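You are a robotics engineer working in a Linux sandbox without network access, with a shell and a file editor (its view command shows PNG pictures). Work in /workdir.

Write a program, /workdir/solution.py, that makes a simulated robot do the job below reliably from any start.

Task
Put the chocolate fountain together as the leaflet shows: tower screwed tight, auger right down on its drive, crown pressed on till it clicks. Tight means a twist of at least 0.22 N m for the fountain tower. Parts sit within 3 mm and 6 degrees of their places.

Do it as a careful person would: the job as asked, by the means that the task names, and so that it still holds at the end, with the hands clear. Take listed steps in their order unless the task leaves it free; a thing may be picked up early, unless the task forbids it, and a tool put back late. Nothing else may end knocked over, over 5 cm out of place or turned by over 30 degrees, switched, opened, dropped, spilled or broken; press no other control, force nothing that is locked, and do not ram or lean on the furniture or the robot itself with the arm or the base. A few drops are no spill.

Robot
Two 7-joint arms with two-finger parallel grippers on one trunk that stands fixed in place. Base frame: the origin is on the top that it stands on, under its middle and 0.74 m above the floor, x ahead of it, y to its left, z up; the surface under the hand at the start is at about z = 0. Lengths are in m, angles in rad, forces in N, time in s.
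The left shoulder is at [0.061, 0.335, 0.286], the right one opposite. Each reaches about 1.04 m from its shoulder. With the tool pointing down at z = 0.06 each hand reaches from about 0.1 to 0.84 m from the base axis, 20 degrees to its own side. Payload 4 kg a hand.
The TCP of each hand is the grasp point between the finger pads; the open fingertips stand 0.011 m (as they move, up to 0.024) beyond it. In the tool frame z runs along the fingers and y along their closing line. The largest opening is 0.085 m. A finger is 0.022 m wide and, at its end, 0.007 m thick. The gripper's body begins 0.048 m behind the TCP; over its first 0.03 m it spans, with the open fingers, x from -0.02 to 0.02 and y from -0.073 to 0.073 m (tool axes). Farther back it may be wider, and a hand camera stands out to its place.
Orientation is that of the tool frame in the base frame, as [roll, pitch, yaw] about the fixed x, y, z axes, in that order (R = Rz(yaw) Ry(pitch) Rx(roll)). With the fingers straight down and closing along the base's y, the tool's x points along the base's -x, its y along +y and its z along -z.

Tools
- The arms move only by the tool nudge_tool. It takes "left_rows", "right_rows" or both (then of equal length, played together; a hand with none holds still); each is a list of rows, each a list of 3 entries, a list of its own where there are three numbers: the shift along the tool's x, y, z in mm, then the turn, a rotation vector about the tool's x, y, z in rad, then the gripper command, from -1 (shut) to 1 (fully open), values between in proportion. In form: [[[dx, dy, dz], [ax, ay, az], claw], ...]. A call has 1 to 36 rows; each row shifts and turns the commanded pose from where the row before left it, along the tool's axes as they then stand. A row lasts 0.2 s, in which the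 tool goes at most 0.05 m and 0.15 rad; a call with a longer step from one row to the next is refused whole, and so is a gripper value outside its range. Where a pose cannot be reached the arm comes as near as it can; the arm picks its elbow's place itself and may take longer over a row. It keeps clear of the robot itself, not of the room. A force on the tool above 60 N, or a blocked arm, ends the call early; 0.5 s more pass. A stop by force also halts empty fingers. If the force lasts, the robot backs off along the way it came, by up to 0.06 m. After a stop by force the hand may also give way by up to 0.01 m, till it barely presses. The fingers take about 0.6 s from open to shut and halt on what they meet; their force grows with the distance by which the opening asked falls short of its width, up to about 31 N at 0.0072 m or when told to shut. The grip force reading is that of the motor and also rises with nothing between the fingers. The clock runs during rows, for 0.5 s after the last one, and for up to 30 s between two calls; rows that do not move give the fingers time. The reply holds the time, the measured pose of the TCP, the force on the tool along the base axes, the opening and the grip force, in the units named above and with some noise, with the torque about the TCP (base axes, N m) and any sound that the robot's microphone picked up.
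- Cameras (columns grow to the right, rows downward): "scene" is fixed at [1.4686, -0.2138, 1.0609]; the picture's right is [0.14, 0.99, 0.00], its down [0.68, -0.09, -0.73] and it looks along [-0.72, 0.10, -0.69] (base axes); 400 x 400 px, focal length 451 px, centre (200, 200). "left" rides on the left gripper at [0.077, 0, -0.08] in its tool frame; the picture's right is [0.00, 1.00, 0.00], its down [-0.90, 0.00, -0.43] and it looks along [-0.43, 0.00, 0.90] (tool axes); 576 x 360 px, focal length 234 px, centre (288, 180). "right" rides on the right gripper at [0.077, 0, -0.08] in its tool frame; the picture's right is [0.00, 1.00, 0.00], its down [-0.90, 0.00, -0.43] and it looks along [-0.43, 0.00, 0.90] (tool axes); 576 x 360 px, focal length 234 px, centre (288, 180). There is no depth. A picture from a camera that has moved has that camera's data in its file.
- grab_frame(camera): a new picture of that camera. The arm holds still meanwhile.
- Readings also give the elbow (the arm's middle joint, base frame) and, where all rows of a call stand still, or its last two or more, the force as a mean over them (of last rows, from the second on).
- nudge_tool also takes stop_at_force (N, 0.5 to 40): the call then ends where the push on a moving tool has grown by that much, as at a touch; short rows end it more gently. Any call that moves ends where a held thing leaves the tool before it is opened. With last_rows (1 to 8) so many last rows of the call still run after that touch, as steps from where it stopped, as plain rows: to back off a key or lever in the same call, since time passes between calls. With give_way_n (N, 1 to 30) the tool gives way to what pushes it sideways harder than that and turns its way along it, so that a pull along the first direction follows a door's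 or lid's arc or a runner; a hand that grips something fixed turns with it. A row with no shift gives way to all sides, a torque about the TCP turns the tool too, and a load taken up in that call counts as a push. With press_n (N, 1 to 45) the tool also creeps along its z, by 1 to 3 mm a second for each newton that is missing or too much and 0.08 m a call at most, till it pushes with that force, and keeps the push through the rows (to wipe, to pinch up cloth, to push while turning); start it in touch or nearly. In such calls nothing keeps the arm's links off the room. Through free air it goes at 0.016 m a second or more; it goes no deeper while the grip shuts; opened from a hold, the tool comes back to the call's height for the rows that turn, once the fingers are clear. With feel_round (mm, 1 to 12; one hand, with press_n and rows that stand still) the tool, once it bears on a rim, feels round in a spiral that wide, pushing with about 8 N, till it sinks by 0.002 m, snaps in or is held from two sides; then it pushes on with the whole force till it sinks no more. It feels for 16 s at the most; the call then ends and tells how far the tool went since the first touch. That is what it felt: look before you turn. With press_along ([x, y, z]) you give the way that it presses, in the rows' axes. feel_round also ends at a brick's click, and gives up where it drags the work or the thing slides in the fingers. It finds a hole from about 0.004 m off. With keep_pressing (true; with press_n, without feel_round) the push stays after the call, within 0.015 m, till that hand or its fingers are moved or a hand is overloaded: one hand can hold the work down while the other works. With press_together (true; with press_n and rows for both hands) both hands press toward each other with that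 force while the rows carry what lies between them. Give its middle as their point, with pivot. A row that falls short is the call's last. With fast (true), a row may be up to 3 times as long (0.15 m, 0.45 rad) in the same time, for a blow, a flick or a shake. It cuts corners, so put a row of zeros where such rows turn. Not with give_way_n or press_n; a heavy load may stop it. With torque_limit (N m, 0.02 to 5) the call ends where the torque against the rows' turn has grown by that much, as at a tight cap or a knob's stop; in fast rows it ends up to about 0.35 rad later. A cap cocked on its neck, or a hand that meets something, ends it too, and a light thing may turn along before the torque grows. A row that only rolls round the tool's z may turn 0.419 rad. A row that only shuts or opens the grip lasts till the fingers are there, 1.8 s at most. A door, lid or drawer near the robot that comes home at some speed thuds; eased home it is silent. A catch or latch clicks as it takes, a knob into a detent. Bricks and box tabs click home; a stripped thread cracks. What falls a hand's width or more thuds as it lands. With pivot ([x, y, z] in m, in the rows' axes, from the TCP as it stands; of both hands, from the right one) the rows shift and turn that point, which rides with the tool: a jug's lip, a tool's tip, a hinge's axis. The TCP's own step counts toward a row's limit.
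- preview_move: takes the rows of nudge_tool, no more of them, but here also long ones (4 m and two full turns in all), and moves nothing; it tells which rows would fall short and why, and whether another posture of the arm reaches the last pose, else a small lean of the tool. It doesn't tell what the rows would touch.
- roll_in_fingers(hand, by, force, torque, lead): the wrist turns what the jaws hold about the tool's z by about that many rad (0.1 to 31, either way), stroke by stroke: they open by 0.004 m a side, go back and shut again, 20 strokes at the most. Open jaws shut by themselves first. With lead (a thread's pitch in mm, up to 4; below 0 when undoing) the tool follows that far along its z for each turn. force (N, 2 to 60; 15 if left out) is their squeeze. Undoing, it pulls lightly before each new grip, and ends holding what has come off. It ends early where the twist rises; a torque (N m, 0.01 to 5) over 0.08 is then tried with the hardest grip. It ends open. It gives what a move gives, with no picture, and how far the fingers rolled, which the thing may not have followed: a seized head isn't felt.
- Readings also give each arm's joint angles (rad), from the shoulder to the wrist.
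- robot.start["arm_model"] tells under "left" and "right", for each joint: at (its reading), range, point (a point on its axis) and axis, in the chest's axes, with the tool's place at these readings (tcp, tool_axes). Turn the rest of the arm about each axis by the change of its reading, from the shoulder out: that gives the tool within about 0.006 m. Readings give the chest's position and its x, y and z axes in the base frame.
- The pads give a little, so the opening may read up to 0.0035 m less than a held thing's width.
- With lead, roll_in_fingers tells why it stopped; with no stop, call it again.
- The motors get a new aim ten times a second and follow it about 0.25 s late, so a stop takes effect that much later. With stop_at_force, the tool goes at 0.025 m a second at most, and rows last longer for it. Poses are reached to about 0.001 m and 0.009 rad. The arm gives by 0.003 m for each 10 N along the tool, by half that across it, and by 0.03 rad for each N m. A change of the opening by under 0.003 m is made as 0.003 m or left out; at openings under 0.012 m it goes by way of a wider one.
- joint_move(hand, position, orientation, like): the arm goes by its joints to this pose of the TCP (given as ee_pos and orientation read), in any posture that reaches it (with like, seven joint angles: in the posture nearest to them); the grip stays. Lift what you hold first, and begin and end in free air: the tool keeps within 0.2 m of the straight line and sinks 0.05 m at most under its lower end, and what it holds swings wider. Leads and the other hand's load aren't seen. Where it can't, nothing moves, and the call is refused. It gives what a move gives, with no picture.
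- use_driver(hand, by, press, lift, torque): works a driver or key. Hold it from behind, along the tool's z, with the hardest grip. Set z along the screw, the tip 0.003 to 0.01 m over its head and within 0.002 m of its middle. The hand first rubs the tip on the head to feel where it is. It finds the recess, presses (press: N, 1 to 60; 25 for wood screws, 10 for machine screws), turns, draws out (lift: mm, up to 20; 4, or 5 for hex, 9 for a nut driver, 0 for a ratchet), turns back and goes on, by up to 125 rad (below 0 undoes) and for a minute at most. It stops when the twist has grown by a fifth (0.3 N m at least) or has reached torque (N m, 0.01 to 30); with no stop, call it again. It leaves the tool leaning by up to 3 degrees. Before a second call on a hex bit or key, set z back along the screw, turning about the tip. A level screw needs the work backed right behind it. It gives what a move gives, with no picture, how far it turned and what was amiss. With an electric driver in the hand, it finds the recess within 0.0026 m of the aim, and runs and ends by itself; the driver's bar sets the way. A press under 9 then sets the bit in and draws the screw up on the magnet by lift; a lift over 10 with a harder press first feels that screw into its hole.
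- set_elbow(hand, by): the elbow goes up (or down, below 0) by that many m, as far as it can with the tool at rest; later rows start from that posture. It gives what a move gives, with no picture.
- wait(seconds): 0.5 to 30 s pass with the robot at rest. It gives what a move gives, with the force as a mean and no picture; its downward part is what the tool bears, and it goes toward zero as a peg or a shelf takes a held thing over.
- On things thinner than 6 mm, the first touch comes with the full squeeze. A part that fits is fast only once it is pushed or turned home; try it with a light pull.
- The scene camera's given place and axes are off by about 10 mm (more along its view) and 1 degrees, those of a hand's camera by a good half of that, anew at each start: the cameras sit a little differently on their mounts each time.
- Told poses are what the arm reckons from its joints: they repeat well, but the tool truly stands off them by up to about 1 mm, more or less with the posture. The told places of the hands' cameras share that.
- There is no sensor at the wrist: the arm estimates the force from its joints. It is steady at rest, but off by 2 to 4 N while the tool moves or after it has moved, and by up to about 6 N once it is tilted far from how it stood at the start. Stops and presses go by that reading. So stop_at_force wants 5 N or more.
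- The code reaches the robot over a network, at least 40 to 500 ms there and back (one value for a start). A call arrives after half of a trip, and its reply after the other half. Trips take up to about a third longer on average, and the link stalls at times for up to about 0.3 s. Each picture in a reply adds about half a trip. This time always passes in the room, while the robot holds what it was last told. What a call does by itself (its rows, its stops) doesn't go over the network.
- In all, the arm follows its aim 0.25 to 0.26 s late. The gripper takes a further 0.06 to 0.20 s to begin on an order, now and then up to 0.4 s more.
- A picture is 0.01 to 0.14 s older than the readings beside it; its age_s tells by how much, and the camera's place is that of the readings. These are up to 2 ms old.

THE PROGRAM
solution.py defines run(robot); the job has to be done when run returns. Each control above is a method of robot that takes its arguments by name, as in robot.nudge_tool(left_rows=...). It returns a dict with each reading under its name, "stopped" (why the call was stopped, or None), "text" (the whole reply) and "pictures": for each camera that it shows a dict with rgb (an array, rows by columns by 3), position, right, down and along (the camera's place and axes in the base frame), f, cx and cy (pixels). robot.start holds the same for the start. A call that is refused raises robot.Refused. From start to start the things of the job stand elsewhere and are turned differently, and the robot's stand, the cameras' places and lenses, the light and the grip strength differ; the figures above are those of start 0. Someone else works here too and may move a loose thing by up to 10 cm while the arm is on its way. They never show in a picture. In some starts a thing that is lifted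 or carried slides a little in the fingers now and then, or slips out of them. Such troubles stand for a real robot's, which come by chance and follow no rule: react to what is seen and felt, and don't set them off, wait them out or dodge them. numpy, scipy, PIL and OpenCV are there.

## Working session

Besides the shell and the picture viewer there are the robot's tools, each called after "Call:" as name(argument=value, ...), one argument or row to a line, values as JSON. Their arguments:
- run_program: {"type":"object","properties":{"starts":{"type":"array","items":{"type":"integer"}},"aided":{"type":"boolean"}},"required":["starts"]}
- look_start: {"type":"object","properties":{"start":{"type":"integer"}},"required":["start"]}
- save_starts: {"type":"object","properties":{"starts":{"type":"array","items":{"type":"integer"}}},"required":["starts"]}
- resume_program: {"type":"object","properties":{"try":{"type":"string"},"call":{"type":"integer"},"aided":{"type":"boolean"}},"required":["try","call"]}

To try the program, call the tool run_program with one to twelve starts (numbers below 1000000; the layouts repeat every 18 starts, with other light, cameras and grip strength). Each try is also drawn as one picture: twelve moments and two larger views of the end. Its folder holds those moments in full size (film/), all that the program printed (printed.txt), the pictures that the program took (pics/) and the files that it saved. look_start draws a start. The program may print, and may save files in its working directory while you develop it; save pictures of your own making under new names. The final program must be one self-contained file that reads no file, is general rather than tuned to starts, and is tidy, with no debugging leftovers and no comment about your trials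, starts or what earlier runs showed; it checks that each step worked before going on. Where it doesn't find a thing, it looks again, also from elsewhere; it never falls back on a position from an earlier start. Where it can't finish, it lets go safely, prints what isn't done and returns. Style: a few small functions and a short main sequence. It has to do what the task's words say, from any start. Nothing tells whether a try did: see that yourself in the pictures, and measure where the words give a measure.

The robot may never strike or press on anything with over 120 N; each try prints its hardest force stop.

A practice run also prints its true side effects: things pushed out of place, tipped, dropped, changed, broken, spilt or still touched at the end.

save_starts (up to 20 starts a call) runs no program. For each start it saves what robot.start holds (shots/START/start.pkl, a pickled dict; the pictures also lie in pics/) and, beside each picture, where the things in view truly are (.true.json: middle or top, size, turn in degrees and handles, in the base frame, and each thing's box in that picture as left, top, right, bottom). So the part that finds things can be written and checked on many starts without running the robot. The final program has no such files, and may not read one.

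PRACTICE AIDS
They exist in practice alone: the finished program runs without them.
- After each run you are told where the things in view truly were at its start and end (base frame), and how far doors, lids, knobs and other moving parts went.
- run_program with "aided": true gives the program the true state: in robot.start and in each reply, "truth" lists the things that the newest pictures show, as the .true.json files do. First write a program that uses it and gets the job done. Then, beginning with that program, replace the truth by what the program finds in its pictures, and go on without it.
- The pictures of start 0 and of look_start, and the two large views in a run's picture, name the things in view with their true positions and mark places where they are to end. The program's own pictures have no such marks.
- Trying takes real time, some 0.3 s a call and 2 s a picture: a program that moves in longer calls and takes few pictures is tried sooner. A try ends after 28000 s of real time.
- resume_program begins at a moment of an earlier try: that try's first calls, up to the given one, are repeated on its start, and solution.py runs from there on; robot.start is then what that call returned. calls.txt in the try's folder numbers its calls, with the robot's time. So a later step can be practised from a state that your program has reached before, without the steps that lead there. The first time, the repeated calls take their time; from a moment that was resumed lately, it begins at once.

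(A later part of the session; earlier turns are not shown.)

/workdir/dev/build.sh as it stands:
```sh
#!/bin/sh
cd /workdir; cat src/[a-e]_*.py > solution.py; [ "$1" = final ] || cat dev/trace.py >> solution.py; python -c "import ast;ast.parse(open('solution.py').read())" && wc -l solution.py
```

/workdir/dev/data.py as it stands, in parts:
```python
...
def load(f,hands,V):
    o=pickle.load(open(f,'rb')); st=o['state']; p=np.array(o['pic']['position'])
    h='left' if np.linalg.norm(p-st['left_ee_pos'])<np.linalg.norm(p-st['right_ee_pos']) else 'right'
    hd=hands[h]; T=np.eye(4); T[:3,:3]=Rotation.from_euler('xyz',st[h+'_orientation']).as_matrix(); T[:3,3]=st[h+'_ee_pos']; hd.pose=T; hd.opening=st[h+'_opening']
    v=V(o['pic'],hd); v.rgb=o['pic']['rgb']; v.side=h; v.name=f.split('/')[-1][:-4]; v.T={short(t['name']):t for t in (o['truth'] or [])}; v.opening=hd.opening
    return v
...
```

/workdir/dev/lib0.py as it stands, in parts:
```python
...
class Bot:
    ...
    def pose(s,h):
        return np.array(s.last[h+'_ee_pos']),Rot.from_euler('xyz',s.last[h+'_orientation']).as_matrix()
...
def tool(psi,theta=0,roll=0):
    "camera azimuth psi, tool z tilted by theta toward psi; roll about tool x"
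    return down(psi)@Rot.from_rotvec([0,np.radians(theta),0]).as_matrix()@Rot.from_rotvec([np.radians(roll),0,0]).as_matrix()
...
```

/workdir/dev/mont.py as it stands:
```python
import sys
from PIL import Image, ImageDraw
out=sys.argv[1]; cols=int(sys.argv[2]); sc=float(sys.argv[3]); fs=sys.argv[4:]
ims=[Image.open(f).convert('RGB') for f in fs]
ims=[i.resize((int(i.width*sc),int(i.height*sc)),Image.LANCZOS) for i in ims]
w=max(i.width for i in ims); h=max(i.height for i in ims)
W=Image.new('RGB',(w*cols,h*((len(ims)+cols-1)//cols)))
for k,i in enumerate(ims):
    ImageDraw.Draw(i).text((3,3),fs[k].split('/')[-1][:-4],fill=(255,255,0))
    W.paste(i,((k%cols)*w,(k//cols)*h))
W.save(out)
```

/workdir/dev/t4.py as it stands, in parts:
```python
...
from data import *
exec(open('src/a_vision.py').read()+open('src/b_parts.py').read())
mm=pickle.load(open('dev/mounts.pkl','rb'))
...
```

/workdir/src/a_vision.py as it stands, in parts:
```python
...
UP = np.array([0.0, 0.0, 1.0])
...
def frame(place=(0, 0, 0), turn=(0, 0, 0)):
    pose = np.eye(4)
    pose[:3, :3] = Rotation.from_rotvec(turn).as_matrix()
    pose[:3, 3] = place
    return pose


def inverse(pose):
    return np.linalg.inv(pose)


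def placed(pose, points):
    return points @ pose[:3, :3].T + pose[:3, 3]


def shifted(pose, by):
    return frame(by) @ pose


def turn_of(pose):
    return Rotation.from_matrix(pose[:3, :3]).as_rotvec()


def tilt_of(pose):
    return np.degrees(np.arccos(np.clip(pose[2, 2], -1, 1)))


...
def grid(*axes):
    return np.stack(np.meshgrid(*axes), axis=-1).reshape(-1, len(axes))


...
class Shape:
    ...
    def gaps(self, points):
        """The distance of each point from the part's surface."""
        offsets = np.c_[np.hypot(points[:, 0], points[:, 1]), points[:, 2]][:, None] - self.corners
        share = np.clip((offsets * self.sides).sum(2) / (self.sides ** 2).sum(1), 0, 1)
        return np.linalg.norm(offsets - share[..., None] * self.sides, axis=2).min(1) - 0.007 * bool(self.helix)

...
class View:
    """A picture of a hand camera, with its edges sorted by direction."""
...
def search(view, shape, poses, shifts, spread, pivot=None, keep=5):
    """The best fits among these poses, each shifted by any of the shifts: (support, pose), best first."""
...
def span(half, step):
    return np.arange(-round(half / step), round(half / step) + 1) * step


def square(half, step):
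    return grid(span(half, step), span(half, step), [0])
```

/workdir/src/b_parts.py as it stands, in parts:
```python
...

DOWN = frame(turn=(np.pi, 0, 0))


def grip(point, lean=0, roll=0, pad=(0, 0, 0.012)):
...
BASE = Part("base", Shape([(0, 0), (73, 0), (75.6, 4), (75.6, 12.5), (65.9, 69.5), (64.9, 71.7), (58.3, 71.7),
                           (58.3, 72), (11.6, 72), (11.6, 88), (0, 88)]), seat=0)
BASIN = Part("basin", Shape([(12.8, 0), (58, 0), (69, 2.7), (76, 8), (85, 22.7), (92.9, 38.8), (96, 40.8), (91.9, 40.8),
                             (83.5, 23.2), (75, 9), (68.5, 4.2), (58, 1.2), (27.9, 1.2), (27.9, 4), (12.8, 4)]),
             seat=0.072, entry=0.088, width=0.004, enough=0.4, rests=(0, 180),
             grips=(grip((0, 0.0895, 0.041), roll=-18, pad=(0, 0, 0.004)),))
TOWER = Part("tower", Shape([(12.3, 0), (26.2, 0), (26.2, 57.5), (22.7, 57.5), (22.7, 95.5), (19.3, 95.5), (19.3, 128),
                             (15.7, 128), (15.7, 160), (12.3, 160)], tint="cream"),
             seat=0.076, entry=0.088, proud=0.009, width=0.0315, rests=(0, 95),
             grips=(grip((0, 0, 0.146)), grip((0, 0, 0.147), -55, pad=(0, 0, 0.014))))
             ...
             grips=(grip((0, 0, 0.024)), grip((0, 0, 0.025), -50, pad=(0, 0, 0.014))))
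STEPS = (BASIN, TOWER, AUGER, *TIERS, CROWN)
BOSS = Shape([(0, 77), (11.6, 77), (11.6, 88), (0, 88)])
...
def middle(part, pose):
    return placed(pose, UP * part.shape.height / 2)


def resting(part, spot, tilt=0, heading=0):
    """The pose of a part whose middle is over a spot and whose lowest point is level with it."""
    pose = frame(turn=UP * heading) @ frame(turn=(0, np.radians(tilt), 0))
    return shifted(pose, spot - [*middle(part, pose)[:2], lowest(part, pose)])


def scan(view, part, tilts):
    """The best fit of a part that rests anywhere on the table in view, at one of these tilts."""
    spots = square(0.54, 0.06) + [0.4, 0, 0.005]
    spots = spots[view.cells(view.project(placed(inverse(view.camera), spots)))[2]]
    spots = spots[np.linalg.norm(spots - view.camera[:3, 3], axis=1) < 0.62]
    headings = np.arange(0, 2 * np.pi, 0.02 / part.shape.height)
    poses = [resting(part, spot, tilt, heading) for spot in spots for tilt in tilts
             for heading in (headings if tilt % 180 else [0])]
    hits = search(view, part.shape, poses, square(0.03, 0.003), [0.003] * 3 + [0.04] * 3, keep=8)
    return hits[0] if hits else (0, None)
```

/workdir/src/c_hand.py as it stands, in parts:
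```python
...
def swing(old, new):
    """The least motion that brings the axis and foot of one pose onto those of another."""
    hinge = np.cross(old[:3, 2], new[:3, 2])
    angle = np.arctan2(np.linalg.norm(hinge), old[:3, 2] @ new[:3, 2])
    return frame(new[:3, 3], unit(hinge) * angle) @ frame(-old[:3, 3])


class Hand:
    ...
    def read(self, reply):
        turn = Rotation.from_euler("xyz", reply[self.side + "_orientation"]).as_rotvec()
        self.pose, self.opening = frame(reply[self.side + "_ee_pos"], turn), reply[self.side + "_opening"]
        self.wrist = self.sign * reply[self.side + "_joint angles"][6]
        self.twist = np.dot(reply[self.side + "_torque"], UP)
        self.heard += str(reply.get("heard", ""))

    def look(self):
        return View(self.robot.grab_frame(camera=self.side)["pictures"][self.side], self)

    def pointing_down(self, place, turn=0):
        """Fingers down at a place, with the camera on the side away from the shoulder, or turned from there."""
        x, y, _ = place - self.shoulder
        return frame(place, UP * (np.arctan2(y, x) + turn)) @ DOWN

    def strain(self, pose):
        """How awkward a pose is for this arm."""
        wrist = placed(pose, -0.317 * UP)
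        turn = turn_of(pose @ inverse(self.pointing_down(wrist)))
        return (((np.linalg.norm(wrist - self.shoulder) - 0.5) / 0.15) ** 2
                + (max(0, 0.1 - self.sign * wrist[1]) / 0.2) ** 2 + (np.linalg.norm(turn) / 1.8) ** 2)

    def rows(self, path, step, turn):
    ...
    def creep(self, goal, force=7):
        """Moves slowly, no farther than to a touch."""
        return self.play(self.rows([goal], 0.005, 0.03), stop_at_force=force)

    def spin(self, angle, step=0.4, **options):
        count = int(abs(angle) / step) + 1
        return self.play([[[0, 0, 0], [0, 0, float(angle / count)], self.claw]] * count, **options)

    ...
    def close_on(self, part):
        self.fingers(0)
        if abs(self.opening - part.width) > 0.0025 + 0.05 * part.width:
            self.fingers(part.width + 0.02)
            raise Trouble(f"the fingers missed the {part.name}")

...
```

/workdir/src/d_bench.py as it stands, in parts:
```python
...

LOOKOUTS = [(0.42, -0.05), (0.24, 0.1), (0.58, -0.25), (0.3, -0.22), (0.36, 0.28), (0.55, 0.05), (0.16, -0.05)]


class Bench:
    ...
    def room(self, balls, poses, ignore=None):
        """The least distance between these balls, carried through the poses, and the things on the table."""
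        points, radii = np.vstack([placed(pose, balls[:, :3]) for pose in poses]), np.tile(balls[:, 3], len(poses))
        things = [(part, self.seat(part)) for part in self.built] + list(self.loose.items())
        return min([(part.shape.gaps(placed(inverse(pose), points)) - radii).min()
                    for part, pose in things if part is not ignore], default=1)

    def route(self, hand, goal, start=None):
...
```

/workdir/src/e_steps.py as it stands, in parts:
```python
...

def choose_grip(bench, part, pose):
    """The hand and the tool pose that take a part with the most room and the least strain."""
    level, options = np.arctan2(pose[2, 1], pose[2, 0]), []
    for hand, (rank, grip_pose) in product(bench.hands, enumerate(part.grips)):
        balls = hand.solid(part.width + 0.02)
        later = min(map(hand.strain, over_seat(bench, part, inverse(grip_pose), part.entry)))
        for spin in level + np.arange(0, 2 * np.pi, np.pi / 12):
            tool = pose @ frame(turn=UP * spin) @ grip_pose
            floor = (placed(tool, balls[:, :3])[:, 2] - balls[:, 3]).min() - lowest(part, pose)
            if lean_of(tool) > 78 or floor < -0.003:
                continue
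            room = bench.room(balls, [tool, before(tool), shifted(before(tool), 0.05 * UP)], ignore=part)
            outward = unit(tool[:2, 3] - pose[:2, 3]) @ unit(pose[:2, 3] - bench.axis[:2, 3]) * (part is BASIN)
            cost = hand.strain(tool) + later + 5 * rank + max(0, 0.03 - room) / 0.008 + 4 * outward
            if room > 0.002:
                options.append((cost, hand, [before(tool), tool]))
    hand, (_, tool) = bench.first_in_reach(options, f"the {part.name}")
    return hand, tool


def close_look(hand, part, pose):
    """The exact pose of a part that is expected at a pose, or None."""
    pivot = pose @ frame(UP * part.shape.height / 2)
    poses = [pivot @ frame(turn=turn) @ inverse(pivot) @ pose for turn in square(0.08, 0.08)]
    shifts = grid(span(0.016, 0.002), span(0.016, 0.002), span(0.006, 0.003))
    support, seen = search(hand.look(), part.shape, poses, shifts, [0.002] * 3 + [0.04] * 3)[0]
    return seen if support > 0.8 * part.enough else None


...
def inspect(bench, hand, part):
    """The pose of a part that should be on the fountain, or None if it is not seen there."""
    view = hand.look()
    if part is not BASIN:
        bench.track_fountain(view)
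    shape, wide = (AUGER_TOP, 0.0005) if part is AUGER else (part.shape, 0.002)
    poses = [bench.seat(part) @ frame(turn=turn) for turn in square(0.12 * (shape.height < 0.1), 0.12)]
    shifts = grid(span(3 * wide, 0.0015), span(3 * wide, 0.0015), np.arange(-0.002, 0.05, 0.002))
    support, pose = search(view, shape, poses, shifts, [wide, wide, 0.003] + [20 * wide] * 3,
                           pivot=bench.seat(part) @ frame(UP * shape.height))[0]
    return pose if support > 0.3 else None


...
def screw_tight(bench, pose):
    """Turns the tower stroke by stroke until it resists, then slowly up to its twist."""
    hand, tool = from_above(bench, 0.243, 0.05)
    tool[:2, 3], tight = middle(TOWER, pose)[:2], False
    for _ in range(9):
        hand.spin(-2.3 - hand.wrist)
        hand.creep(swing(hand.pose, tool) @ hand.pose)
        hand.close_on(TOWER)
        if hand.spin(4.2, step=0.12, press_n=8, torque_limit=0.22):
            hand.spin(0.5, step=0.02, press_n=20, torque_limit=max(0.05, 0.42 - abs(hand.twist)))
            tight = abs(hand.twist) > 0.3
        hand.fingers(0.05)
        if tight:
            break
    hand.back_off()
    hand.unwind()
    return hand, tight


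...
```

```bash
cd /workdir && awk '$1>=260 && $1<=522' runs/014_start0/log.txt | grep torque_limit | sed -e 's/the torque grew.*//' -e 's/np.float64//' -e "s/'press_n'/p/" -e "s/'torque_limit'/tl/" -e 's/(right hand)//' | cut -c1-170 | head -50; grep -n "#112\|#113" runs/014_start0/log.txt | cut -c1-400; sed -n 110,116p runs/014_start0/calls.txt | cut -c1-600; ls runs/014_start0 | grep -v "^p[0-9]"
```

```text
 260   #131 r 26 (432.8,-93.5,243.0) op31.5 q7=2.3 el0.51 F[1.6, -0.1, -0.5] Tz-0.17 {p: 20, tl: (0.12)}  rel[0, 0, 87] t0 z76 STOP stopped in row 2 : 
 265   #136 r 36 (432.9,-93.2,242.9) op31.5 q7=2.3 el0.51 F[-0.2, 1.0, -2.0] Tz-0.28 {p: 8, tl: 0.22}  rel[0, 0, 87] t0 z76 STOP stopped in row 2 : 
 266   #137 r 26 (432.9,-93.1,242.9) op31.5 q7=2.3 el0.51 F[0.0, 0.8, -0.7] Tz-0.07 {p: 20, tl: (0.13999999999999996)}  rel[0, 0, 87] t0 z76 STOP stopped in row 2 : 
 284   #149 r 36 (431.5,-92.9,242.2) op31.2 q7=1.5 el0.57 F[1.0, 0.1, -0.5] Tz-0.16 {p: 8, tl: 0.22}  rel[-2, 1, 86] t0 z76 STOP stopped in row 2 : 
 286   #150 r 26 (431.5,-92.9,242.0) op31.2 q7=1.5 el0.57 F[0.5, -0.9, 1.6] Tz-0.19 {p: 20, tl: (0.26)}  rel[-1, 1, 86] t0 z76 STOP stopped in row 3 : 
 292   #155 r 36 (432.8,-93.2,242.3) op31.9 q7=2.2 el0.52 F[1.6, 1.2, 0.6] Tz-0.36 {p: 8, tl: 0.22}  rel[0, 0, 86] t0 z76 STOP stopped in row 2 : 
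 293   #156 r 26 (432.7,-93.2,242.2) op31.9 q7=2.2 el0.52 F[1.6, 0.8, 0.6] Tz-0.08 {p: 20, tl: (0.06)}  rel[0, 1, 86] t0 z76 STOP stopped in row 3 : 
 299   #161 r 36 (432.3,-92.9,242.8) op31.5 q7=2.3 el0.52 F[0.9, 3.0, 1.2] Tz-0.27 {p: 8, tl: 0.22}  rel[0, 0, 87] t0 z76 STOP stopped in row 2 : 
 300   #162 r 26 (432.3,-92.8,242.8) op31.5 q7=2.3 el0.52 F[1.2, 2.0, 0.3] Tz-0.13 {p: 20, tl: (0.14999999999999997)}  rel[0, 0, 87] t0 z76 STOP stopped in row 2 : 
 306   #167 r 36 (432.4,-92.8,242.5) op31.5 q7=2.3 el0.52 F[0.4, 0.9, 0.8] Tz-0.28 {p: 8, tl: 0.22}  rel[1, 0, 86] t0 z76 STOP stopped in row 2 : 
 307   #168 r 26 (432.3,-92.7,242.5) op31.5 q7=2.3 el0.52 F[1.4, 1.8, 0.0] Tz-0.09 {p: 20, tl: (0.13999999999999996)}  rel[1, 0, 86] t0 z76 STOP stopped in row 3 : 
 313   #173 r 36 (432.6,-92.4,242.9) op31.5 q7=2.3 el0.52 F[-0.3, 0.2, 0.7] Tz-0.25 {p: 8, tl: 0.22}  rel[1, 0, 87] t0 z76 STOP stopped in row 2 : 
 314   #174 r 26 (432.6,-92.3,242.7) op31.5 q7=2.3 el0.52 F[-0.3, 1.1, 1.7] Tz-0.20 {p: 20, tl: (0.16999999999999998)}  rel[2, 0, 87] t0 z76 STOP stopped in row 3 : 
 319   #179 r 36 (432.1,-92.6,242.9) op31.5 q7=2.3 el0.52 F[1.8, 1.7, 0.7] Tz-0.20 {p: 8, tl: 0.22}  rel[1, 0, 87] t0 z76 STOP stopped in row 2 : 
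 320   #180 r 26 (432.1,-92.6,242.8) op31.5 q7=2.3 el0.52 F[1.6, 0.3, 2.3] Tz-0.16 {p: 20, tl: (0.21999999999999997)}  rel[1, 0, 87] t0 z76 STOP stopped in row 3 : 
 326   #185 r 36 (432.1,-92.5,242.8) op31.5 q7=2.3 el0.53 F[1.3, 1.3, 0.9] Tz-0.29 {p: 8, tl: 0.22}  rel[1, 0, 87] t0 z76 STOP stopped in row 2 : 
 328   #186 r 26 (432.1,-92.5,242.8) op31.5 q7=2.3 el0.53 F[0.8, 1.0, 0.8] Tz-0.08 {p: 20, tl: (0.13)}  rel[1, 0, 87] t0 z76 STOP stopped in row 3 : 
 333   #191 r 36 (432.4,-92.2,242.5) op31.5 q7=2.3 el0.53 F[2.5, 0.1, 0.5] Tz-0.31 {p: 8, tl: 0.22}  rel[2, 0, 86] t0 z76 STOP stopped in row 2 : 
 334   #192 r 26 (432.4,-92.1,242.4) op31.5 q7=2.3 el0.53 F[1.9, 0.7, 1.5] Tz-0.20 {p: 20, tl: (0.10999999999999999)}  rel[2, 0, 86] t0 z76 STOP stopped in row 2 : 
 340   #197 r 36 (432.6,-92.0,243.0) op31.5 q7=2.3 el0.53 F[1.2, -0.1, -0.2] Tz-0.23 {p: 8, tl: 0.22}  rel[1, 0, 87] t0 z76 STOP stopped in row 2 : 
 341   #198 r 26 (432.8,-92.0,242.8) op31.5 q7=2.3 el0.53 F[0.0, 0.3, 1.4] Tz-0.15 {p: 20, tl: (0.18999999999999997)}  rel[2, 0, 87] t0 z76 STOP stopped in row 3 : 
 359   #210 r 36 (429.1,-92.2,242.8) op31.2 q7=1.5 el0.57 F[1.4, 0.7, -1.5] Tz-0.02 {p: 8, tl: 0.22}  rel[-1, 1, 87] t0 z76 STOP stopped in row 2 : 
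 360   #211 r 26 (429.1,-92.0,242.7) op31.2 q7=1.4 el0.57 F[0.6, 0.2, -0.6] Tz-0.06 {p: 20, tl: (0.39999999999999997)}  rel[-1, 1, 87] t0 z76 STOP stopped in row 3 : 
 367   #216 r 36 (430.2,-92.7,243.3) op31.9 q7=2.2 el0.53 F[-1.1, -0.1, 0.8] Tz-0.39 {p: 8, tl: 0.22}  rel[0, 0, 87] t0 z76 STOP stopped in row 2 : 
 368   #217 r 26 (430.3,-92.6,243.3) op31.9 q7=2.2 el0.53 F[0.0, 0.6, 0.7] Tz-0.17 {p: 20, tl: 0.05}  rel[0, 0, 87] t0 z76 STOP stopped in row 2 : 
 374   #222 r 36 (430.2,-92.9,242.0) op31.5 q7=2.3 el0.52 F[1.3, 0.0, -0.4] Tz-0.30 {p: 8, tl: 0.22}  rel[0, 0, 86] t0 z76 STOP stopped in row 2 : 
 375   #223 r 26 (430.2,-92.8,242.0) op31.5 q7=2.3 el0.52 F[1.3, 1.4, -0.1] Tz-0.13 {p: 20, tl: (0.12)}  rel[0, 0, 86] t0 z76 STOP stopped in row 2 : 
 382   #228 r 36 (430.1,-92.8,242.7) op31.5 q7=2.3 el0.52 F[2.7, 1.4, 0.3] Tz-0.20 {p: 8, tl: 0.22}  rel[0, 0, 87] t0 z76 STOP stopped in row 2 : 
 383   #229 r 26 (430.1,-92.8,242.5) op31.5 q7=2.3 el0.52 F[1.2, 1.5, -0.1] Tz-0.16 {p: 20, tl: (0.21999999999999997)}  rel[0, 0, 87] t0 z76 STOP stopped in row 3 : 
 388   #234 r 36 (430.3,-92.6,243.0) op31.5 q7=2.3 el0.53 F[2.0, 1.1, 0.1] Tz-0.19 {p: 8, tl: 0.22}  rel[0, 0, 87] t0 z76 STOP stopped in row 2 : 
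 389   #235 r 26 (430.3,-92.5,242.8) op31.5 q7=2.3 el0.53 F[1.7, -1.1, -0.3] Tz-0.16 {p: 20, tl: (0.22999999999999998)}  rel[0, 1, 87] t0 z76 STOP stopped in row 3 : 
 395   #240 r 36 (430.4,-92.5,243.1) op31.5 q7=2.3 el0.53 F[1.2, 0.5, -1.0] Tz-0.23 {p: 8, tl: 0.22}  rel[0, 0, 87] t0 z76 STOP stopped in row 2 : 
 396   #241 r 26 (430.5,-92.4,243.0) op31.5 q7=2.3 el0.53 F[-0.3, 0.1, -1.2] Tz-0.15 {p: 20, tl: (0.18999999999999997)}  rel[0, 0, 87] t0 z76 STOP stopped in row 2 : 
 402   #246 r 36 (430.5,-92.3,242.5) op31.5 q7=2.3 el0.53 F[2.5, 0.3, 1.3] Tz-0.23 {p: 8, tl: 0.22}  rel[0, 0, 87] t0 z76 STOP stopped in row 2 : 
 403   #247 r 26 (430.3,-92.1,242.4) op31.5 q7=2.3 el0.53 F[1.9, 1.4, 1.1] Tz-0.13 {p: 20, tl: (0.18999999999999997)}  rel[1, 0, 86] t0 z76 STOP stopped in row 3 : 
 409   #252 r 36 (430.5,-92.1,242.8) op31.5 q7=2.3 el0.53 F[0.0, 0.4, 1.1] Tz-0.26 {p: 8, tl: 0.22}  rel[0, 0, 87] t0 z76 STOP stopped in row 2 : 
 410   #253 r 26 (430.6,-92.0,242.7) op31.5 q7=2.3 el0.53 F[0.6, 1.4, 0.1] Tz-0.11 {p: 20, tl: (0.15999999999999998)}  rel[0, 0, 87] t0 z76 STOP stopped in row 3 : 
 416   #258 r 36 (430.0,-92.3,242.6) op31.5 q7=2.3 el0.54 F[0.8, 1.5, -0.4] Tz-0.28 {p: 8, tl: 0.22}  rel[-1, 0, 87] t0 z76 STOP stopped in row 2 : 
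 417   #259 r 26 (430.0,-92.2,242.5) op31.5 q7=2.3 el0.54 F[0.5, 0.2, -0.6] Tz-0.12 {p: 20, tl: (0.13999999999999996)}  rel[0, 0, 86] t0 z76 STOP stopped in row 3 : 
 434   #271 r 36 (427.9,-90.9,241.8) op31.2 q7=1.4 el0.57 F[-0.3, 1.0, -0.3] Tz-0.08 {p: 8, tl: 0.22}  rel[-1, 0, 86] t0 z76 STOP stopped in row 2 : 
 436   #272 r 26 (427.9,-91.0,241.7) op31.2 q7=1.4 el0.58 F[1.3, 0.8, -1.0] Tz-0.09 {p: 20, tl: (0.33999999999999997)}  rel[-1, 1, 86] t0 z76 STOP stopped in row 3 : 
 442   #277 r 36 (428.9,-91.5,242.7) op31.9 q7=2.2 el0.53 F[0.5, 1.2, 0.7] Tz-0.50 {p: 8, tl: 0.22}  rel[2, 0, 87] t0 z76 STOP stopped in row 2 : 
 443   #278 r 26 (428.9,-91.4,242.6) op31.9 q7=2.2 el0.53 F[1.8, 0.1, -0.3] Tz-0.23 {p: 20, tl: 0.05}  rel[2, 0, 87] t0 z76 STOP stopped in row 3 : 
 449   #283 r 36 (429.0,-91.2,242.6) op31.5 q7=2.3 el0.52 F[1.9, 0.9, -1.3] Tz-0.18 {p: 8, tl: 0.22}  rel[0, 1, 87] t0 z76 STOP stopped in row 2 : 
 450   #284 r 26 (429.0,-91.1,242.5) op31.5 q7=2.3 el0.53 F[1.4, -0.4, -0.1] Tz-0.15 {p: 20, tl: (0.24)}  rel[1, 1, 87] t0 z76 STOP stopped in row 3 : 
 455   #289 r 36 (429.4,-90.8,242.5) op31.5 q7=2.3 el0.53 F[0.8, 0.5, 0.8] Tz-0.26 {p: 8, tl: 0.22}  rel[1, 0, 87] t0 z76 STOP stopped in row 2 : 
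 457   #290 r 26 (429.4,-90.7,242.4) op31.5 q7=2.3 el0.53 F[2.6, -0.3, 1.3] Tz-0.20 {p: 20, tl: (0.15999999999999998)}  rel[1, 1, 86] t0 z76 STOP stopped in row 3 : 
 463   #295 r 36 (429.0,-91.2,242.9) op31.5 q7=2.3 el0.53 F[1.9, 1.2, 0.0] Tz-0.34 {p: 8, tl: 0.22}  rel[1, 1, 87] t0 z76 STOP stopped in row 2 : 
 464   #296 r 26 (429.0,-91.2,242.9) op31.5 q7=2.3 el0.53 F[2.1, 0.6, 0.4] Tz-0.15 {p: 20, tl: (0.07999999999999996)}  rel[1, 1, 87] t0 z76 STOP stopped in row 2 : 
 470   #301 r 36 (429.1,-91.1,242.7) op31.5 q7=2.3 el0.53 F[0.3, 0.5, -0.1] Tz-0.34 {p: 8, tl: 0.22}  rel[1, 1, 87] t0 z76 STOP stopped in row 2 : 
151: 235   #112 r 36 (433.8,-93.0,241.8) op30.8 q7=-0.2 el0.64 F[1.6, 0.3, 0.1] Tz-0.05 {'press_n': 8, 'torque_limit': 0.22}  rel[-1, 0, 86] t0 z76 STOP stopped in row 20 (right hand): the torque grew by the amount asked; the commanded pose is now the measured one 
152: 237   #113 r 26 (433.9,-92.8,241.6) op30.8 q7=-0.2 el0.65 F[2.4, 0.8, 0.5] Tz-0.02 {'press_n': 20, 'torque_limit': np.float64(0.37)}  rel[-2, -1, 86] t0 z76 STOP stopped in row 5 (right hand): the torque grew by the amount asked; the commanded pose is now the measured one 
110 226.9 s nudge_tool
111 228.7 s nudge_tool
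112 235.1 s nudge_tool
113 237.2 s nudge_tool
114 238.3 s nudge_tool
115 241.2 s nudge_tool
116 242.1 s nudge_tool
calls.txt
film
film.png
log.txt
pics
printed.txt
solution.py
```

```bash
cd /workdir && cat dev/data.py; ls runs/011_start0 | head -60; python - <<'E'
import json,glob
for s in range(18):
    f=glob.glob(f'shots/{s}/pics/*scene*.true.json')[0]
    t=json.load(open(f)); t=t if isinstance(t,list) else t.get('things')
    print(s,' | '.join('%s %s t%s z%s'%(x['name'].replace('fountain ','')[:6],[round(1000*v) for v in x['centre'][:2]],x.get('tilt'),round(1000*x['foot_top_z'][0])) for x in t if 'foot_top_z' in x and 'leaf' not in x['name']))
E
```

```text
import sys,pickle,glob; sys.path.insert(0,'src')
import numpy as np, cv2
from scipy.spatial.transform import Rotation
class H:
    def __init__(s): s.mount=np.eye(4)
def short(n): return n.replace('fountain ','').replace('chocolate ','')
def load(f,hands,V):
    o=pickle.load(open(f,'rb')); st=o['state']; p=np.array(o['pic']['position'])
    h='left' if np.linalg.norm(p-st['left_ee_pos'])<np.linalg.norm(p-st['right_ee_pos']) else 'right'
    hd=hands[h]; T=np.eye(4); T[:3,:3]=Rotation.from_euler('xyz',st[h+'_orientation']).as_matrix(); T[:3,3]=st[h+'_ee_pos']; hd.pose=T; hd.opening=st[h+'_opening']
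    v=V(o['pic'],hd); v.rgb=o['pic']['rgb']; v.side=h; v.name=f.split('/')[-1][:-4]; v.T={short(t['name']):t for t in (o['truth'] or [])}; v.opening=hd.opening
    return v
def overlay(v,items,sc=2):
    im=v.rgb.copy(); im[v.free==0]=im[v.free==0]*0.7+np.array([0,0,60]); im=cv2.resize(im,None,fx=sc,fy=sc,interpolation=cv2.INTER_CUBIC)
    for shape,pose in items:
        seen=np.linalg.inv(v.camera)@pose
        P,n,f,gap,free=v.match(shape,seen)
        for u,g in zip(v.project(P@seen[:3,:3].T+seen[:3,3])[free],gap[free]):
            cv2.circle(im,tuple(np.round((u+.5)*sc-.5).astype(int)),1 if sc>2 else 0,(0,255,0) if g<1 else (255,0,255),-1)
    return im
def save(ims,cols,f='v/m.png'):
    from PIL import Image
    h=max(i.shape[0] for i in ims); w=max(i.shape[1] for i in ims); W=np.zeros((h*((len(ims)+cols-1)//cols),w*cols,3),np.uint8)
    for k,i in enumerate(ims): W[k//cols*h:k//cols*h+i.shape[0],k%cols*w:k%cols*w+i.shape[1]]=i
    Image.fromarray(W).save(f)
def zoom(v,items,size=430,pad=1.15):
    shape,pose=items[0]; seen=np.linalg.inv(v.camera)@pose; P=v.outline(shape,seen)[0]; u=v.project(P@seen[:3,:3].T+seen[:3,3]); u=np.clip(u,0,[575,359])
    c=(u.max(0)+u.min(0))/2; h=max(12,(u.max(0)-u.min(0)).max()/2*pad); s=size/2/h
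    M=np.array([[s,0,size/2-s*c[0]],[0,s,size/2-s*c[1]]]); im=v.rgb.copy(); im[v.free==0]=im[v.free==0]*0.7+np.array([0,0,60]); im=cv2.warpAffine(im,M,(size,size),flags=cv2.INTER_CUBIC)
    for shape,pose in items:
        seen=np.linalg.inv(v.camera)@pose; P,n,f,gap,free=v.match(shape,seen)
        for u,g in zip(v.project(P@seen[:3,:3].T+seen[:3,3])[free],gap[free]): cv2.circle(im,tuple(np.round(M@[*u,1]).astype(int)),1,(0,255,0) if g<1 else (255,0,255),-1)
    cv2.putText(im,v.name,(3,14),0,0.5,(255,255,0)); return im
auger_done.pkl
auger_done.png
auger_done2.pkl
auger_done2.png
auger_grip0.pkl
auger_grip0.png
auger_obs.pkl
auger_obs.png
auger_over.pkl
auger_over.png
auger_pre0.pkl
auger_pre0.png
auger_up.pkl
auger_up.png
basin_done.pkl
basin_done.png
basin_grip0.pkl
basin_grip0.png
basin_obs.pkl
basin_obs.png
basin_over.pkl
basin_over.png
basin_pre0.pkl
basin_pre0.png
basin_up.pkl
basin_up.png
call0.pkl
call0.png
call1.pkl
call1.png
call2.pkl
call2.png
call3.pkl
call3.png
calls.txt
calr0.pkl
calr0.png
calr1.pkl
calr1.png
calr2.pkl
calr2.png
calr3.pkl
calr3.png
crown_done.pkl
crown_done.png
crown_done2.pkl
crown_done2.png
crown_grip0.pkl
crown_grip0.png
crown_obs.pkl
crown_obs.png
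crown_over.pkl
crown_over.png
crown_pre0.pkl
crown_pre0.png
crown_up.pkl
crown_up.png
film
film.png
large_done.pkl
0 chocol [433, -94] t0 z0 | basin [697, -305] t0 z8 | auger [110, 93] t0 z8 | large  [363, 113] t0 z8 | medium [230, 248] t8 z-1 | small  [244, -25] t0 z8 | tower [181, 47] t0 z8 | crown [197, 115] t0 z8 | basin  [640, -288] t0 z0 | parts  [245, 99] t0 z0
1 chocol [502, -40] t0 z0 | basin [664, -313] t0 z8 | auger [117, 117] t0 z8 | large  [336, 91] t0 z8 | medium [288, 265] t7 z-2 | small  [258, -11] t0 z8 | tower [180, 60] t0 z8 | crown [206, 125] t0 z8 | basin  [632, -283] t0 z0 | parts  [251, 103] t0 z0
2 chocol [389, -141] t0 z0 | basin [606, -329] t0 z8 | auger [81, 81] t0 z8 | large  [325, 62] t0 z8 | medium [260, 232] t6 z-2 | small  [223, -46] t0 z8 | tower [145, 25] t0 z8 | crown [170, 90] t0 z8 | basin  [606, -329] t0 z0 | parts  [216, 67] t0 z0
3 chocol [455, -93] t0 z0 | basin [702, -314] t0 z8 | auger [109, 97] t0 z8 | large  [329, 97] t0 z8 | medium [227, 230] t0 z8 | small  [264, -13] t0 z8 | tower [178, 48] t0 z8 | crown [196, 115] t0 z8 | basin  [656, -294] t0 z0 | parts  [244, 98] t0 z0
4 chocol [446, -87] t0 z0 | basin [697, -301] t0 z8 | auger [113, 108] t0 z8 | large  [357, 94] t0 z8 | medium [277, 251] t8 z-1 | small  [254, -20] t0 z8 | tower [179, 31] t95 z-2 | crown [203, 116] t0 z8 | parts  [248, 93] t0 z0
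5 chocol [444, -88] t0 z0 | basin [670, -283] t0 z8 | auger [117, 117] t0 z8 | large  [389, 132] t0 z8 | medium [236, 300] t5 z-2 | small  [258, -11] t0 z8 | tower [180, 60] t0 z8 | crown [206, 125] t0 z8 | basin  [636, -272] t0 z0 | parts  [251, 103] t0 z0
6 chocol [464, -98] t0 z0 | basin [668, -268] t0 z8 | auger [117, 117] t0 z8 | large  [377, 131] t0 z8 | medium [235, 273] t6 z-1 | small  [258, -11] t0 z8 | tower [180, 60] t0 z8 | crown [206, 125] t0 z8 | parts  [251, 103] t0 z0
7 chocol [496, -38] t0 z0 | basin [657, -257] t0 z8 | auger [117, 117] t0 z8 | large  [393, 111] t6 z-2 | medium [255, 272] t6 z-2 | small  [233, -40] t0 z8 | tower [180, 60] t0 z8 | crown [206, 125] t0 z8 | basin  [639, -270] t0 z0 | parts  [251, 103] t0 z0
8 chocol [470, -53] t0 z0 | basin [686, -307] t0 z8 | auger [117, 117] t0 z8 | large  [336, 91] t0 z8 | medium [266, 221] t0 z8 | small  [230, -30] t0 z8 | tower [180, 60] t0 z8 | crown [206, 125] t0 z8 | parts  [251, 103] t0 z0
9 chocol [421, -98] t0 z0 | basin [704, -304] t0 z8 | auger [117, 117] t0 z8 | large  [395, 146] t7 z-1 | medium [235, 299] t5 z-2 | small  [238, -8] t0 z8 | tower [180, 60] t0 z8 | crown [221, 139] t0 z8 | parts  [251, 103] t0 z0
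10 chocol [456, -39] t0 z0 | basin [643, -240] t0 z8 | auger [117, 187] t0 z8 | large  [393, 194] t6 z-3 | medium [230, 340] t6 z-2 | small  [286, 92] t0 z8 | tower [180, 131] t0 z8 | crown [206, 196] t0 z8 | parts  [251, 173] t0 z0 | basin  [632, -182] t0 z0
11 chocol [460, -22] t0 z0 | basin [673, -220] t0 z8 | auger [117, 179] t0 z8 | large  [387, 197] t0 z8 | medium [218, 333] t7 z-1 | small  [261, 55] t0 z8 | tower [182, 124] t0 z8 | crown [206, 190] t0 z8 | parts  [252, 168] t0 z0
12 chocol [478, -29] t0 z0 | basin [644, -245] t0 z8 | auger [117, 117] t0 z8 | large  [358, 110] t0 z8 | medium [230, 273] t6 z-2 | small  [237, -25] t0 z8 | tower [180, 60] t0 z8 | crown [206, 125] t0 z8 | parts  [251, 103] t0 z0
13 chocol [427, -99] t0 z0 | basin [664, -348] t0 z8 | auger [81, 81] t0 z8 | large  [344, 68] t0 z8 | medium [258, 214] t8 z-1 | small  [234, -37] t0 z8 | tower [145, 25] t0 z8 | crown [170, 90] t0 z8 | basin  [609, -327] t0 z0 | parts  [216, 67] t0 z0
14 chocol [375, -93] t0 z0 | basin [617, -298] t0 z8 | auger [46, 117] t0 z8 | large  [265, 91] t0 z8 | medium [173, 241] t0 z8 | small  [187, -11] t0 z8 | tower [110, 60] t0 z8 | crown [135, 125] t0 z8 | parts  [180, 103] t0 z0
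15 chocol [487, -66] t0 z0 | basin [658, -305] t0 z8 | auger [117, 117] t0 z8 | large  [398, 136] t7 z-3 | medium [275, 284] t6 z-2 | small  [245, -16] t0 z8 | tower [180, 60] t0 z8 | crown [206, 125] t0 z8 | parts  [251, 103] t0 z0
16 chocol [494, -39] t0 z0 | basin [643, -299] t0 z8 | auger [123, 115] t0 z8 | large  [384, 116] t0 z8 | medium [246, 270] t6 z-1 | small  [240, -27] t0 z8 | tower [187, 58] t0 z8 | crown [213, 123] t0 z8 | parts  [258, 100] t0 z0
17 chocol [488, -58] t0 z0 | basin [667, -327] t0 z8 | auger [114, 110] t0 z8 | large  [377, 110] t0 z8 | medium [185, 265] t7 z-1 | small  [259, -14] t0 z8 | tower [179, 55] t0 z8 | crown [203, 121] t0 z8 | parts  [249, 99] t0 z0
```

```bash
cd /workdir && python - <<'E'
import re
p='src/b_parts.py'; s=open(p).read()
s=s.replace('''def scan(view, part, tilts):''','''def settled(view, part, support, pose):
    """The fit of a part that rests flat on the table or on a board, unless the picture speaks against that."""
    tilt = min(part.rests, key=lambda rest: abs(rest - tilt_of(pose)))
    spot, heading = middle(part, pose), np.arctan2(pose[1, 2], pose[0, 2])
    flats = [resting(part, [*spot[:2], level], tilt, heading) for level in LEVELS]
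    flat = search(view, part.shape, flats, square(0.01, 0.001), [0.002, 0.002, 1e-5, 1e-4, 1e-4, 0.04], frame(spot))[0]
    return flat if flat[0] > support - 0.1 else (support, pose)


def scan(view, part, tilts):''')
s=s.replace('''DOWN = frame(turn=(np.pi, 0, 0))
''','''DOWN = frame(turn=(np.pi, 0, 0))
LEVELS = (0, 0.008)         # the table, and the boards on it
''')
s=s.replace("    return hits[0] if hits else (0, None)","    return settled(view, part, *hits[0]) if hits else (0, None)")
open(p,'w').write(s)
E
cat > dev/pk.py <<'E'
import sys,pickle,glob,types; sys.path.insert(0,'dev')
src=''.join(open(f).read() for f in sorted(glob.glob('/workdir/src/[a-e]_*.py'))); exec(src)
from data import overlay,zoom,save
P={p.name:p for p in (BASE,*STEPS)}
def pk(f):
    o=pickle.load(open(f,'rb')); h=types.SimpleNamespace(pose=o['pose'],opening=o['opening'],mount=o['mount'],held=o['held'],part=P.get(o['part']),side=o['side'])
    v=View(o['pic'],h); v.rgb=o['pic']['rgb']; v.T=o['T']; v.name=f.split('/')[-1][:-4]; h.look=lambda: pk(f); return v
def mm(v): return '('+','.join('%.1f'%(1000*x) for x in v)+')'
def err(v,part,pose):
    t=v.T[part.name]; return mm(placed(pose,UP*t['size'][2]/2)-t['centre'])+' t%.1f/%d'%(tilt_of(pose),t['tilt'])
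def true_pose(v,part):
    t=v.T[part.name]; return frame(np.array(t['centre'])-UP*t['size'][2]/2)
E
grep -B1 close_look runs/014_start0/log.txt | grep " look" | awk '{print $3}' | tr '\n' ' '
cat > dev/t5.py <<'E'
exec(open('dev/pk.py').read())
L=[l.split() for l in open('runs/014_start0/log.txt')]
part=None
for i,l in enumerate(L):
    if l[1]=='choose_grip': part=P[' '.join(l[2:l.index('lean')-1])]
    if l[1]=='close_look':
        v=pk('runs/014_start0/%s.pkl'%L[i-1][2]); pose=shifted(true_pose(v,part),[.002,-.003,-.003])
        pivot = pose @ frame(UP * part.shape.height / 2)
        poses = [pivot @ frame(turn=turn) @ inverse(pivot) @ pose for turn in square(0.08, 0.08)]
        shifts = grid(span(0.016, 0.002), span(0.016, 0.002), span(0.006, 0.003))
        s,p=search(v, part.shape, poses, shifts, [0.002] * 3 + [0.04] * 3)[0]
        s2,p2=settled(v,part,-1,p)
        print(part.name,v.name,'%.2f'%s,err(v,part,p),'flat %.2f'%s2,err(v,part,p2))
E
python dev/t5.py
```

```text
p050 p068 p070 p353 p355 p374 p394 p396 p418 p420 p441 p443 p445 Traceback (most recent call last):
  File "/workdir/dev/t5.py", line 12, in <module>
    s2,p2=settled(v,part,-1,p)
          ~~~~~~~^^^^^^^^^^^^^
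  File "<string>", line 420, in settled
  File "<string>", line 413, in resting
TypeError: unsupported operand type(s) for -: 'list' and 'list'
```

```bash
cd /workdir && sed -i 's/resting(part, \[\*spot\[:2\], level\], tilt, heading)/resting(part, np.r_[spot[:2], level], tilt, heading)/' src/b_parts.py && python dev/t5.py
```

```text
basin p050 0.82 (-1.3,0.7,-1.3) t0.0/0 flat 0.73 (-1.6,1.0,-0.5) t0.0/0
tower p068 0.64 (0.5,1.1,1.0) t0.3/0 flat 0.63 (0.4,1.0,0.0) t0.0/0
tower p070 0.60 (0.0,0.4,-0.8) t0.0/0 flat 0.59 (0.1,0.7,-0.0) t0.0/0
auger p353 0.65 (-0.2,0.1,-4.4) t0.7/0 flat 0.59 (-0.8,-3.2,-8.0) t0.0/0
auger p355 0.57 (-0.3,-0.1,-3.9) t0.1/0 flat 0.56 (-0.7,-2.1,-8.0) t0.0/0
large tier p374 0.88 (0.5,-0.8,-0.1) t0.2/0 flat 0.88 (0.5,-0.9,-0.5) t0.0/0
medium tier p394 0.82 (-0.2,1.5,-0.5) t8.1/8 flat 0.36 (2.5,2.2,-7.5) t0.0/8
medium tier p396 0.79 (-0.2,1.3,-1.0) t8.1/8 flat 0.42 (-0.6,2.0,0.5) t0.0/8
small tier p418 0.85 (0.8,0.6,-0.5) t0.6/0 flat 0.83 (0.8,0.6,-0.5) t0.0/0
small tier p420 0.84 (0.9,0.5,-0.6) t0.5/0 flat 0.82 (0.9,0.5,-0.5) t0.0/0
crown p441 0.53 (-0.2,0.7,-0.4) t0.1/0 flat 0.53 (-0.1,1.0,-0.0) t0.0/0
crown p443 0.52 (-1.7,-2.1,-4.8) t3.4/0 flat 0.52 (-0.2,0.8,-0.0) t0.0/0
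crown p445 0.54 (-0.2,0.5,-0.3) t0.1/0 flat 0.53 (-0.2,0.6,-0.0) t0.0/0
```

```bash
cd /workdir && python - <<'E'
import json,glob
for s in range(18):
    f=glob.glob(f'shots/{s}/pics/*scene*.true.json')[0]
    t=json.load(open(f)); t=t if isinstance(t,list) else t.get('things')
    if s==0: print([x['name'] for x in t])
    print(s,[ (x['centre'],x['size'],x.get('turn',x.get('yaw'))) for x in t if 'leaf' in x['name']], [ (x['centre'],x['size'],x.get('turn',x.get('yaw'))) for x in t if 'parts' in x['name']][:1] if s<3 else '')
    if s==4: print([x for x in t if 'tower' in x['name']])
E
python dev/mont.py v/m.png 3 1.2 shots/0/pics/000_scene.png shots/4/pics/000_scene.png shots/13/pics/000_scene.png
```

```text
['chocolate fountain base', 'fountain basin', 'fountain auger', 'large fountain tier', 'medium fountain tier', 'small fountain tier', 'fountain tower', 'fountain crown', 'basin board', 'fountain parts board', 'fountain leaflet']
0 [([0.467, -0.501, 0.133], [0.42, 0.193, 0.265], 142.0)] [([0.245, 0.099, 0.011], [0.28, 0.25, 0.022], 143.0)]
1 [([0.411, -0.458, 0.133], [0.42, 0.193, 0.265], 127.0)] [([0.251, 0.103, 0.011], [0.28, 0.25, 0.022], 135.0)]
2 [([0.394, -0.53, 0.133], [0.42, 0.193, 0.265], 144.0)] [([0.216, 0.067, 0.011], [0.28, 0.25, 0.022], 135.0)]
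3 [([0.434, -0.435, 0.133], [0.42, 0.193, 0.265], 135.0)] 
4 [] 
[{'name': 'fountain tower', 'centre': [0.179, 0.031, 0.032], 'size': [0.053, 0.053, 0.16], 'yaw': -168.0, 'tilt': 95, 'foot_top_z': [-0.002, 0.066], 'box': [189, 135, 216, 171]}]
5 [([0.446, -0.491, 0.133], [0.42, 0.193, 0.265], 137.0)] 
6 [] 
7 [([0.415, -0.472, 0.133], [0.42, 0.193, 0.265], 131.0)] 
8 [] 
9 [] 
10 [([0.399, -0.38, 0.133], [0.42, 0.193, 0.265], 132.0)] 
11 [([0.438, -0.375, 0.133], [0.42, 0.193, 0.265], 132.0)] 
12 [] 
13 [([0.421, -0.544, 0.133], [0.42, 0.193, 0.265], 140.0)] 
14 [] 
15 [] 
16 [] 
17 [] 
```

View /workdir/v/m.png

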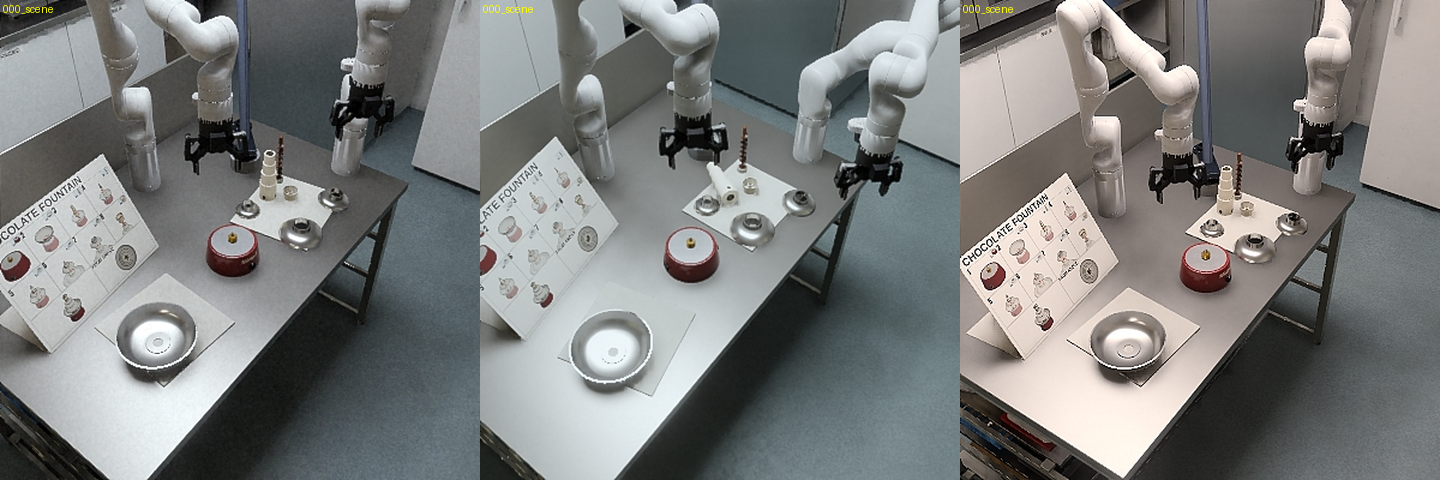

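```bash
cd /workdir && python - <<'E'
def sub(p,a,b):
    s=open(p).read(); assert s.count(a)==1,(p,a,s.count(a)); open(p,'w').write(s.replace(a,b))
sub('src/b_parts.py','''    """The fit of a part that rests flat on the table or on a board, unless the picture speaks against that."""
    tilt = min(part.rests, key=lambda rest: abs(rest - tilt_of(pose)))
    spot, heading = middle(part, pose), np.arctan2(pose[1, 2], pose[0, 2])
    flats = [resting(part, np.r_[spot[:2], level], tilt, heading) for level in LEVELS]
    flat = search(view, part.shape, flats, square(0.01, 0.001), [0.002, 0.002, 1e-5, 1e-4, 1e-4, 0.04], frame(spot))[0]
    return flat if flat[0] > support - 0.1 else (support, pose)
''','''    """The likeliest of a free fit and of the fits with the part flat on the table or on a board."""
    tilt = min(part.rests, key=lambda rest: abs(rest - tilt_of(pose)))
    spot, heading, fits = middle(part, pose), np.arctan2(pose[1, 2], pose[0, 2]), [(support, support, pose)]
    for level, bonus in LEVELS:
        support, pose = search(view, part.shape, [resting(part, np.r_[spot[:2], level], tilt, heading)],
                               square(0.01, 0.001), [0.002, 0.002, 1e-5, 1e-4, 1e-4, 0.04], frame(spot), keep=2)[0]
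        fits.append((support + bonus, support, pose))
    return max(fits, key=lambda found: found[0])[1:]
''')
sub('src/b_parts.py',"LEVELS = (0, 0.008)         # the table, and the boards on it","LEVELS = ((0, 0.04), (0.008, 0.1))      # the table and the boards on it, each with the trust that it gets")
sub('src/e_steps.py','''    support, seen = search(hand.look(), part.shape, poses, shifts, [0.002] * 3 + [0.04] * 3)[0]
''','''    view = hand.look()
    support, seen = settled(view, part, *search(view, part.shape, poses, shifts, [0.002] * 3 + [0.04] * 3)[0])
''')
sub('src/e_steps.py','''    tool[:2, 3], tight = middle(TOWER, pose)[:2], False
    for _ in range(9):
        hand.spin(-2.3 - hand.wrist)
        hand.creep(swing(hand.pose, tool) @ hand.pose)
        hand.close_on(TOWER)
        if hand.spin(4.2, step=0.12, press_n=8, torque_limit=0.22):
            hand.spin(0.5, step=0.02, press_n=20, torque_limit=max(0.05, 0.42 - abs(hand.twist)))
            tight = abs(hand.twist) > 0.3
''','''    tool[:2, 3], tight = middle(TOWER, pose)[:2], False
    free_turns = (pose[2, 3] - TOWER.seat - 0.002) / TOWER_PITCH
    for stroke in range(1, 11):
        hand.spin(-2.3 - hand.wrist)
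        hand.creep(swing(hand.pose, tool) @ hand.pose)
        hand.close_on(TOWER)
        if hand.spin(4.2, step=0.12 if stroke * 2 / 3 < free_turns else 0.06, press_n=8, torque_limit=0.25):
            tight = "torque" in str(hand.spin(0.4, step=0.02, press_n=20, torque_limit=0.36))
''')
sub('src/b_parts.py',"STEPS = (BASIN","TOWER_PITCH = 0.003\nSTEPS = (BASIN")
sub('src/c_hand.py','''        self.twist = np.dot(reply[self.side + "_torque"], UP)
''','')
sub('src/c_hand.py','''        """How awkward a pose is for this arm."""
        wrist = placed(pose, -0.317 * UP)
        turn = turn_of(pose @ inverse(self.pointing_down(wrist)))
        return (((np.linalg.norm(wrist - self.shoulder) - 0.5) / 0.15) ** 2
                + (max(0, 0.1 - self.sign * wrist[1]) / 0.2) ** 2 + (np.linalg.norm(turn) / 1.8) ** 2)
''','''        """How awkward a pose is for this arm. The right one has to stay high, for the leaflet stands on its side."""
        wrist = placed(pose, -0.317 * UP)
        return np.square([(np.linalg.norm(wrist - self.shoulder) - 0.5) / 0.15,
                          np.linalg.norm(turn_of(pose @ inverse(self.pointing_down(wrist)))) / 1.8,
                          max(0, 0.1 - self.sign * wrist[1]) / 0.2,
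                          max(0, 0.32 - wrist[2]) / 0.05 * (self.side == "right")]).sum()
''')
sub('src/d_bench.py','''        return min([(part.shape.gaps(placed(inverse(pose), points)) - radii).min()
                    for part, pose in things if part is not ignore], default=1)
''','''        gaps = [part.shape.gaps(placed(inverse(pose), points)) for part, pose in things if part is not ignore]
        gaps += [np.linalg.norm(points[:, :2] - column, axis=1) - radius for *column, radius in ROBOT_COLUMNS]
        return (np.array(gaps) - radii).min()
''')
sub('src/d_bench.py','''(0.16, -0.05)]
''','''(0.16, -0.05)]
ROBOT_COLUMNS = [(0, 0, 0.025), (0.061, 0.335, 0.05), (0.061, -0.335, 0.05)]
''')
E
dev/build.sh
```

```text
1104 solution.py
```

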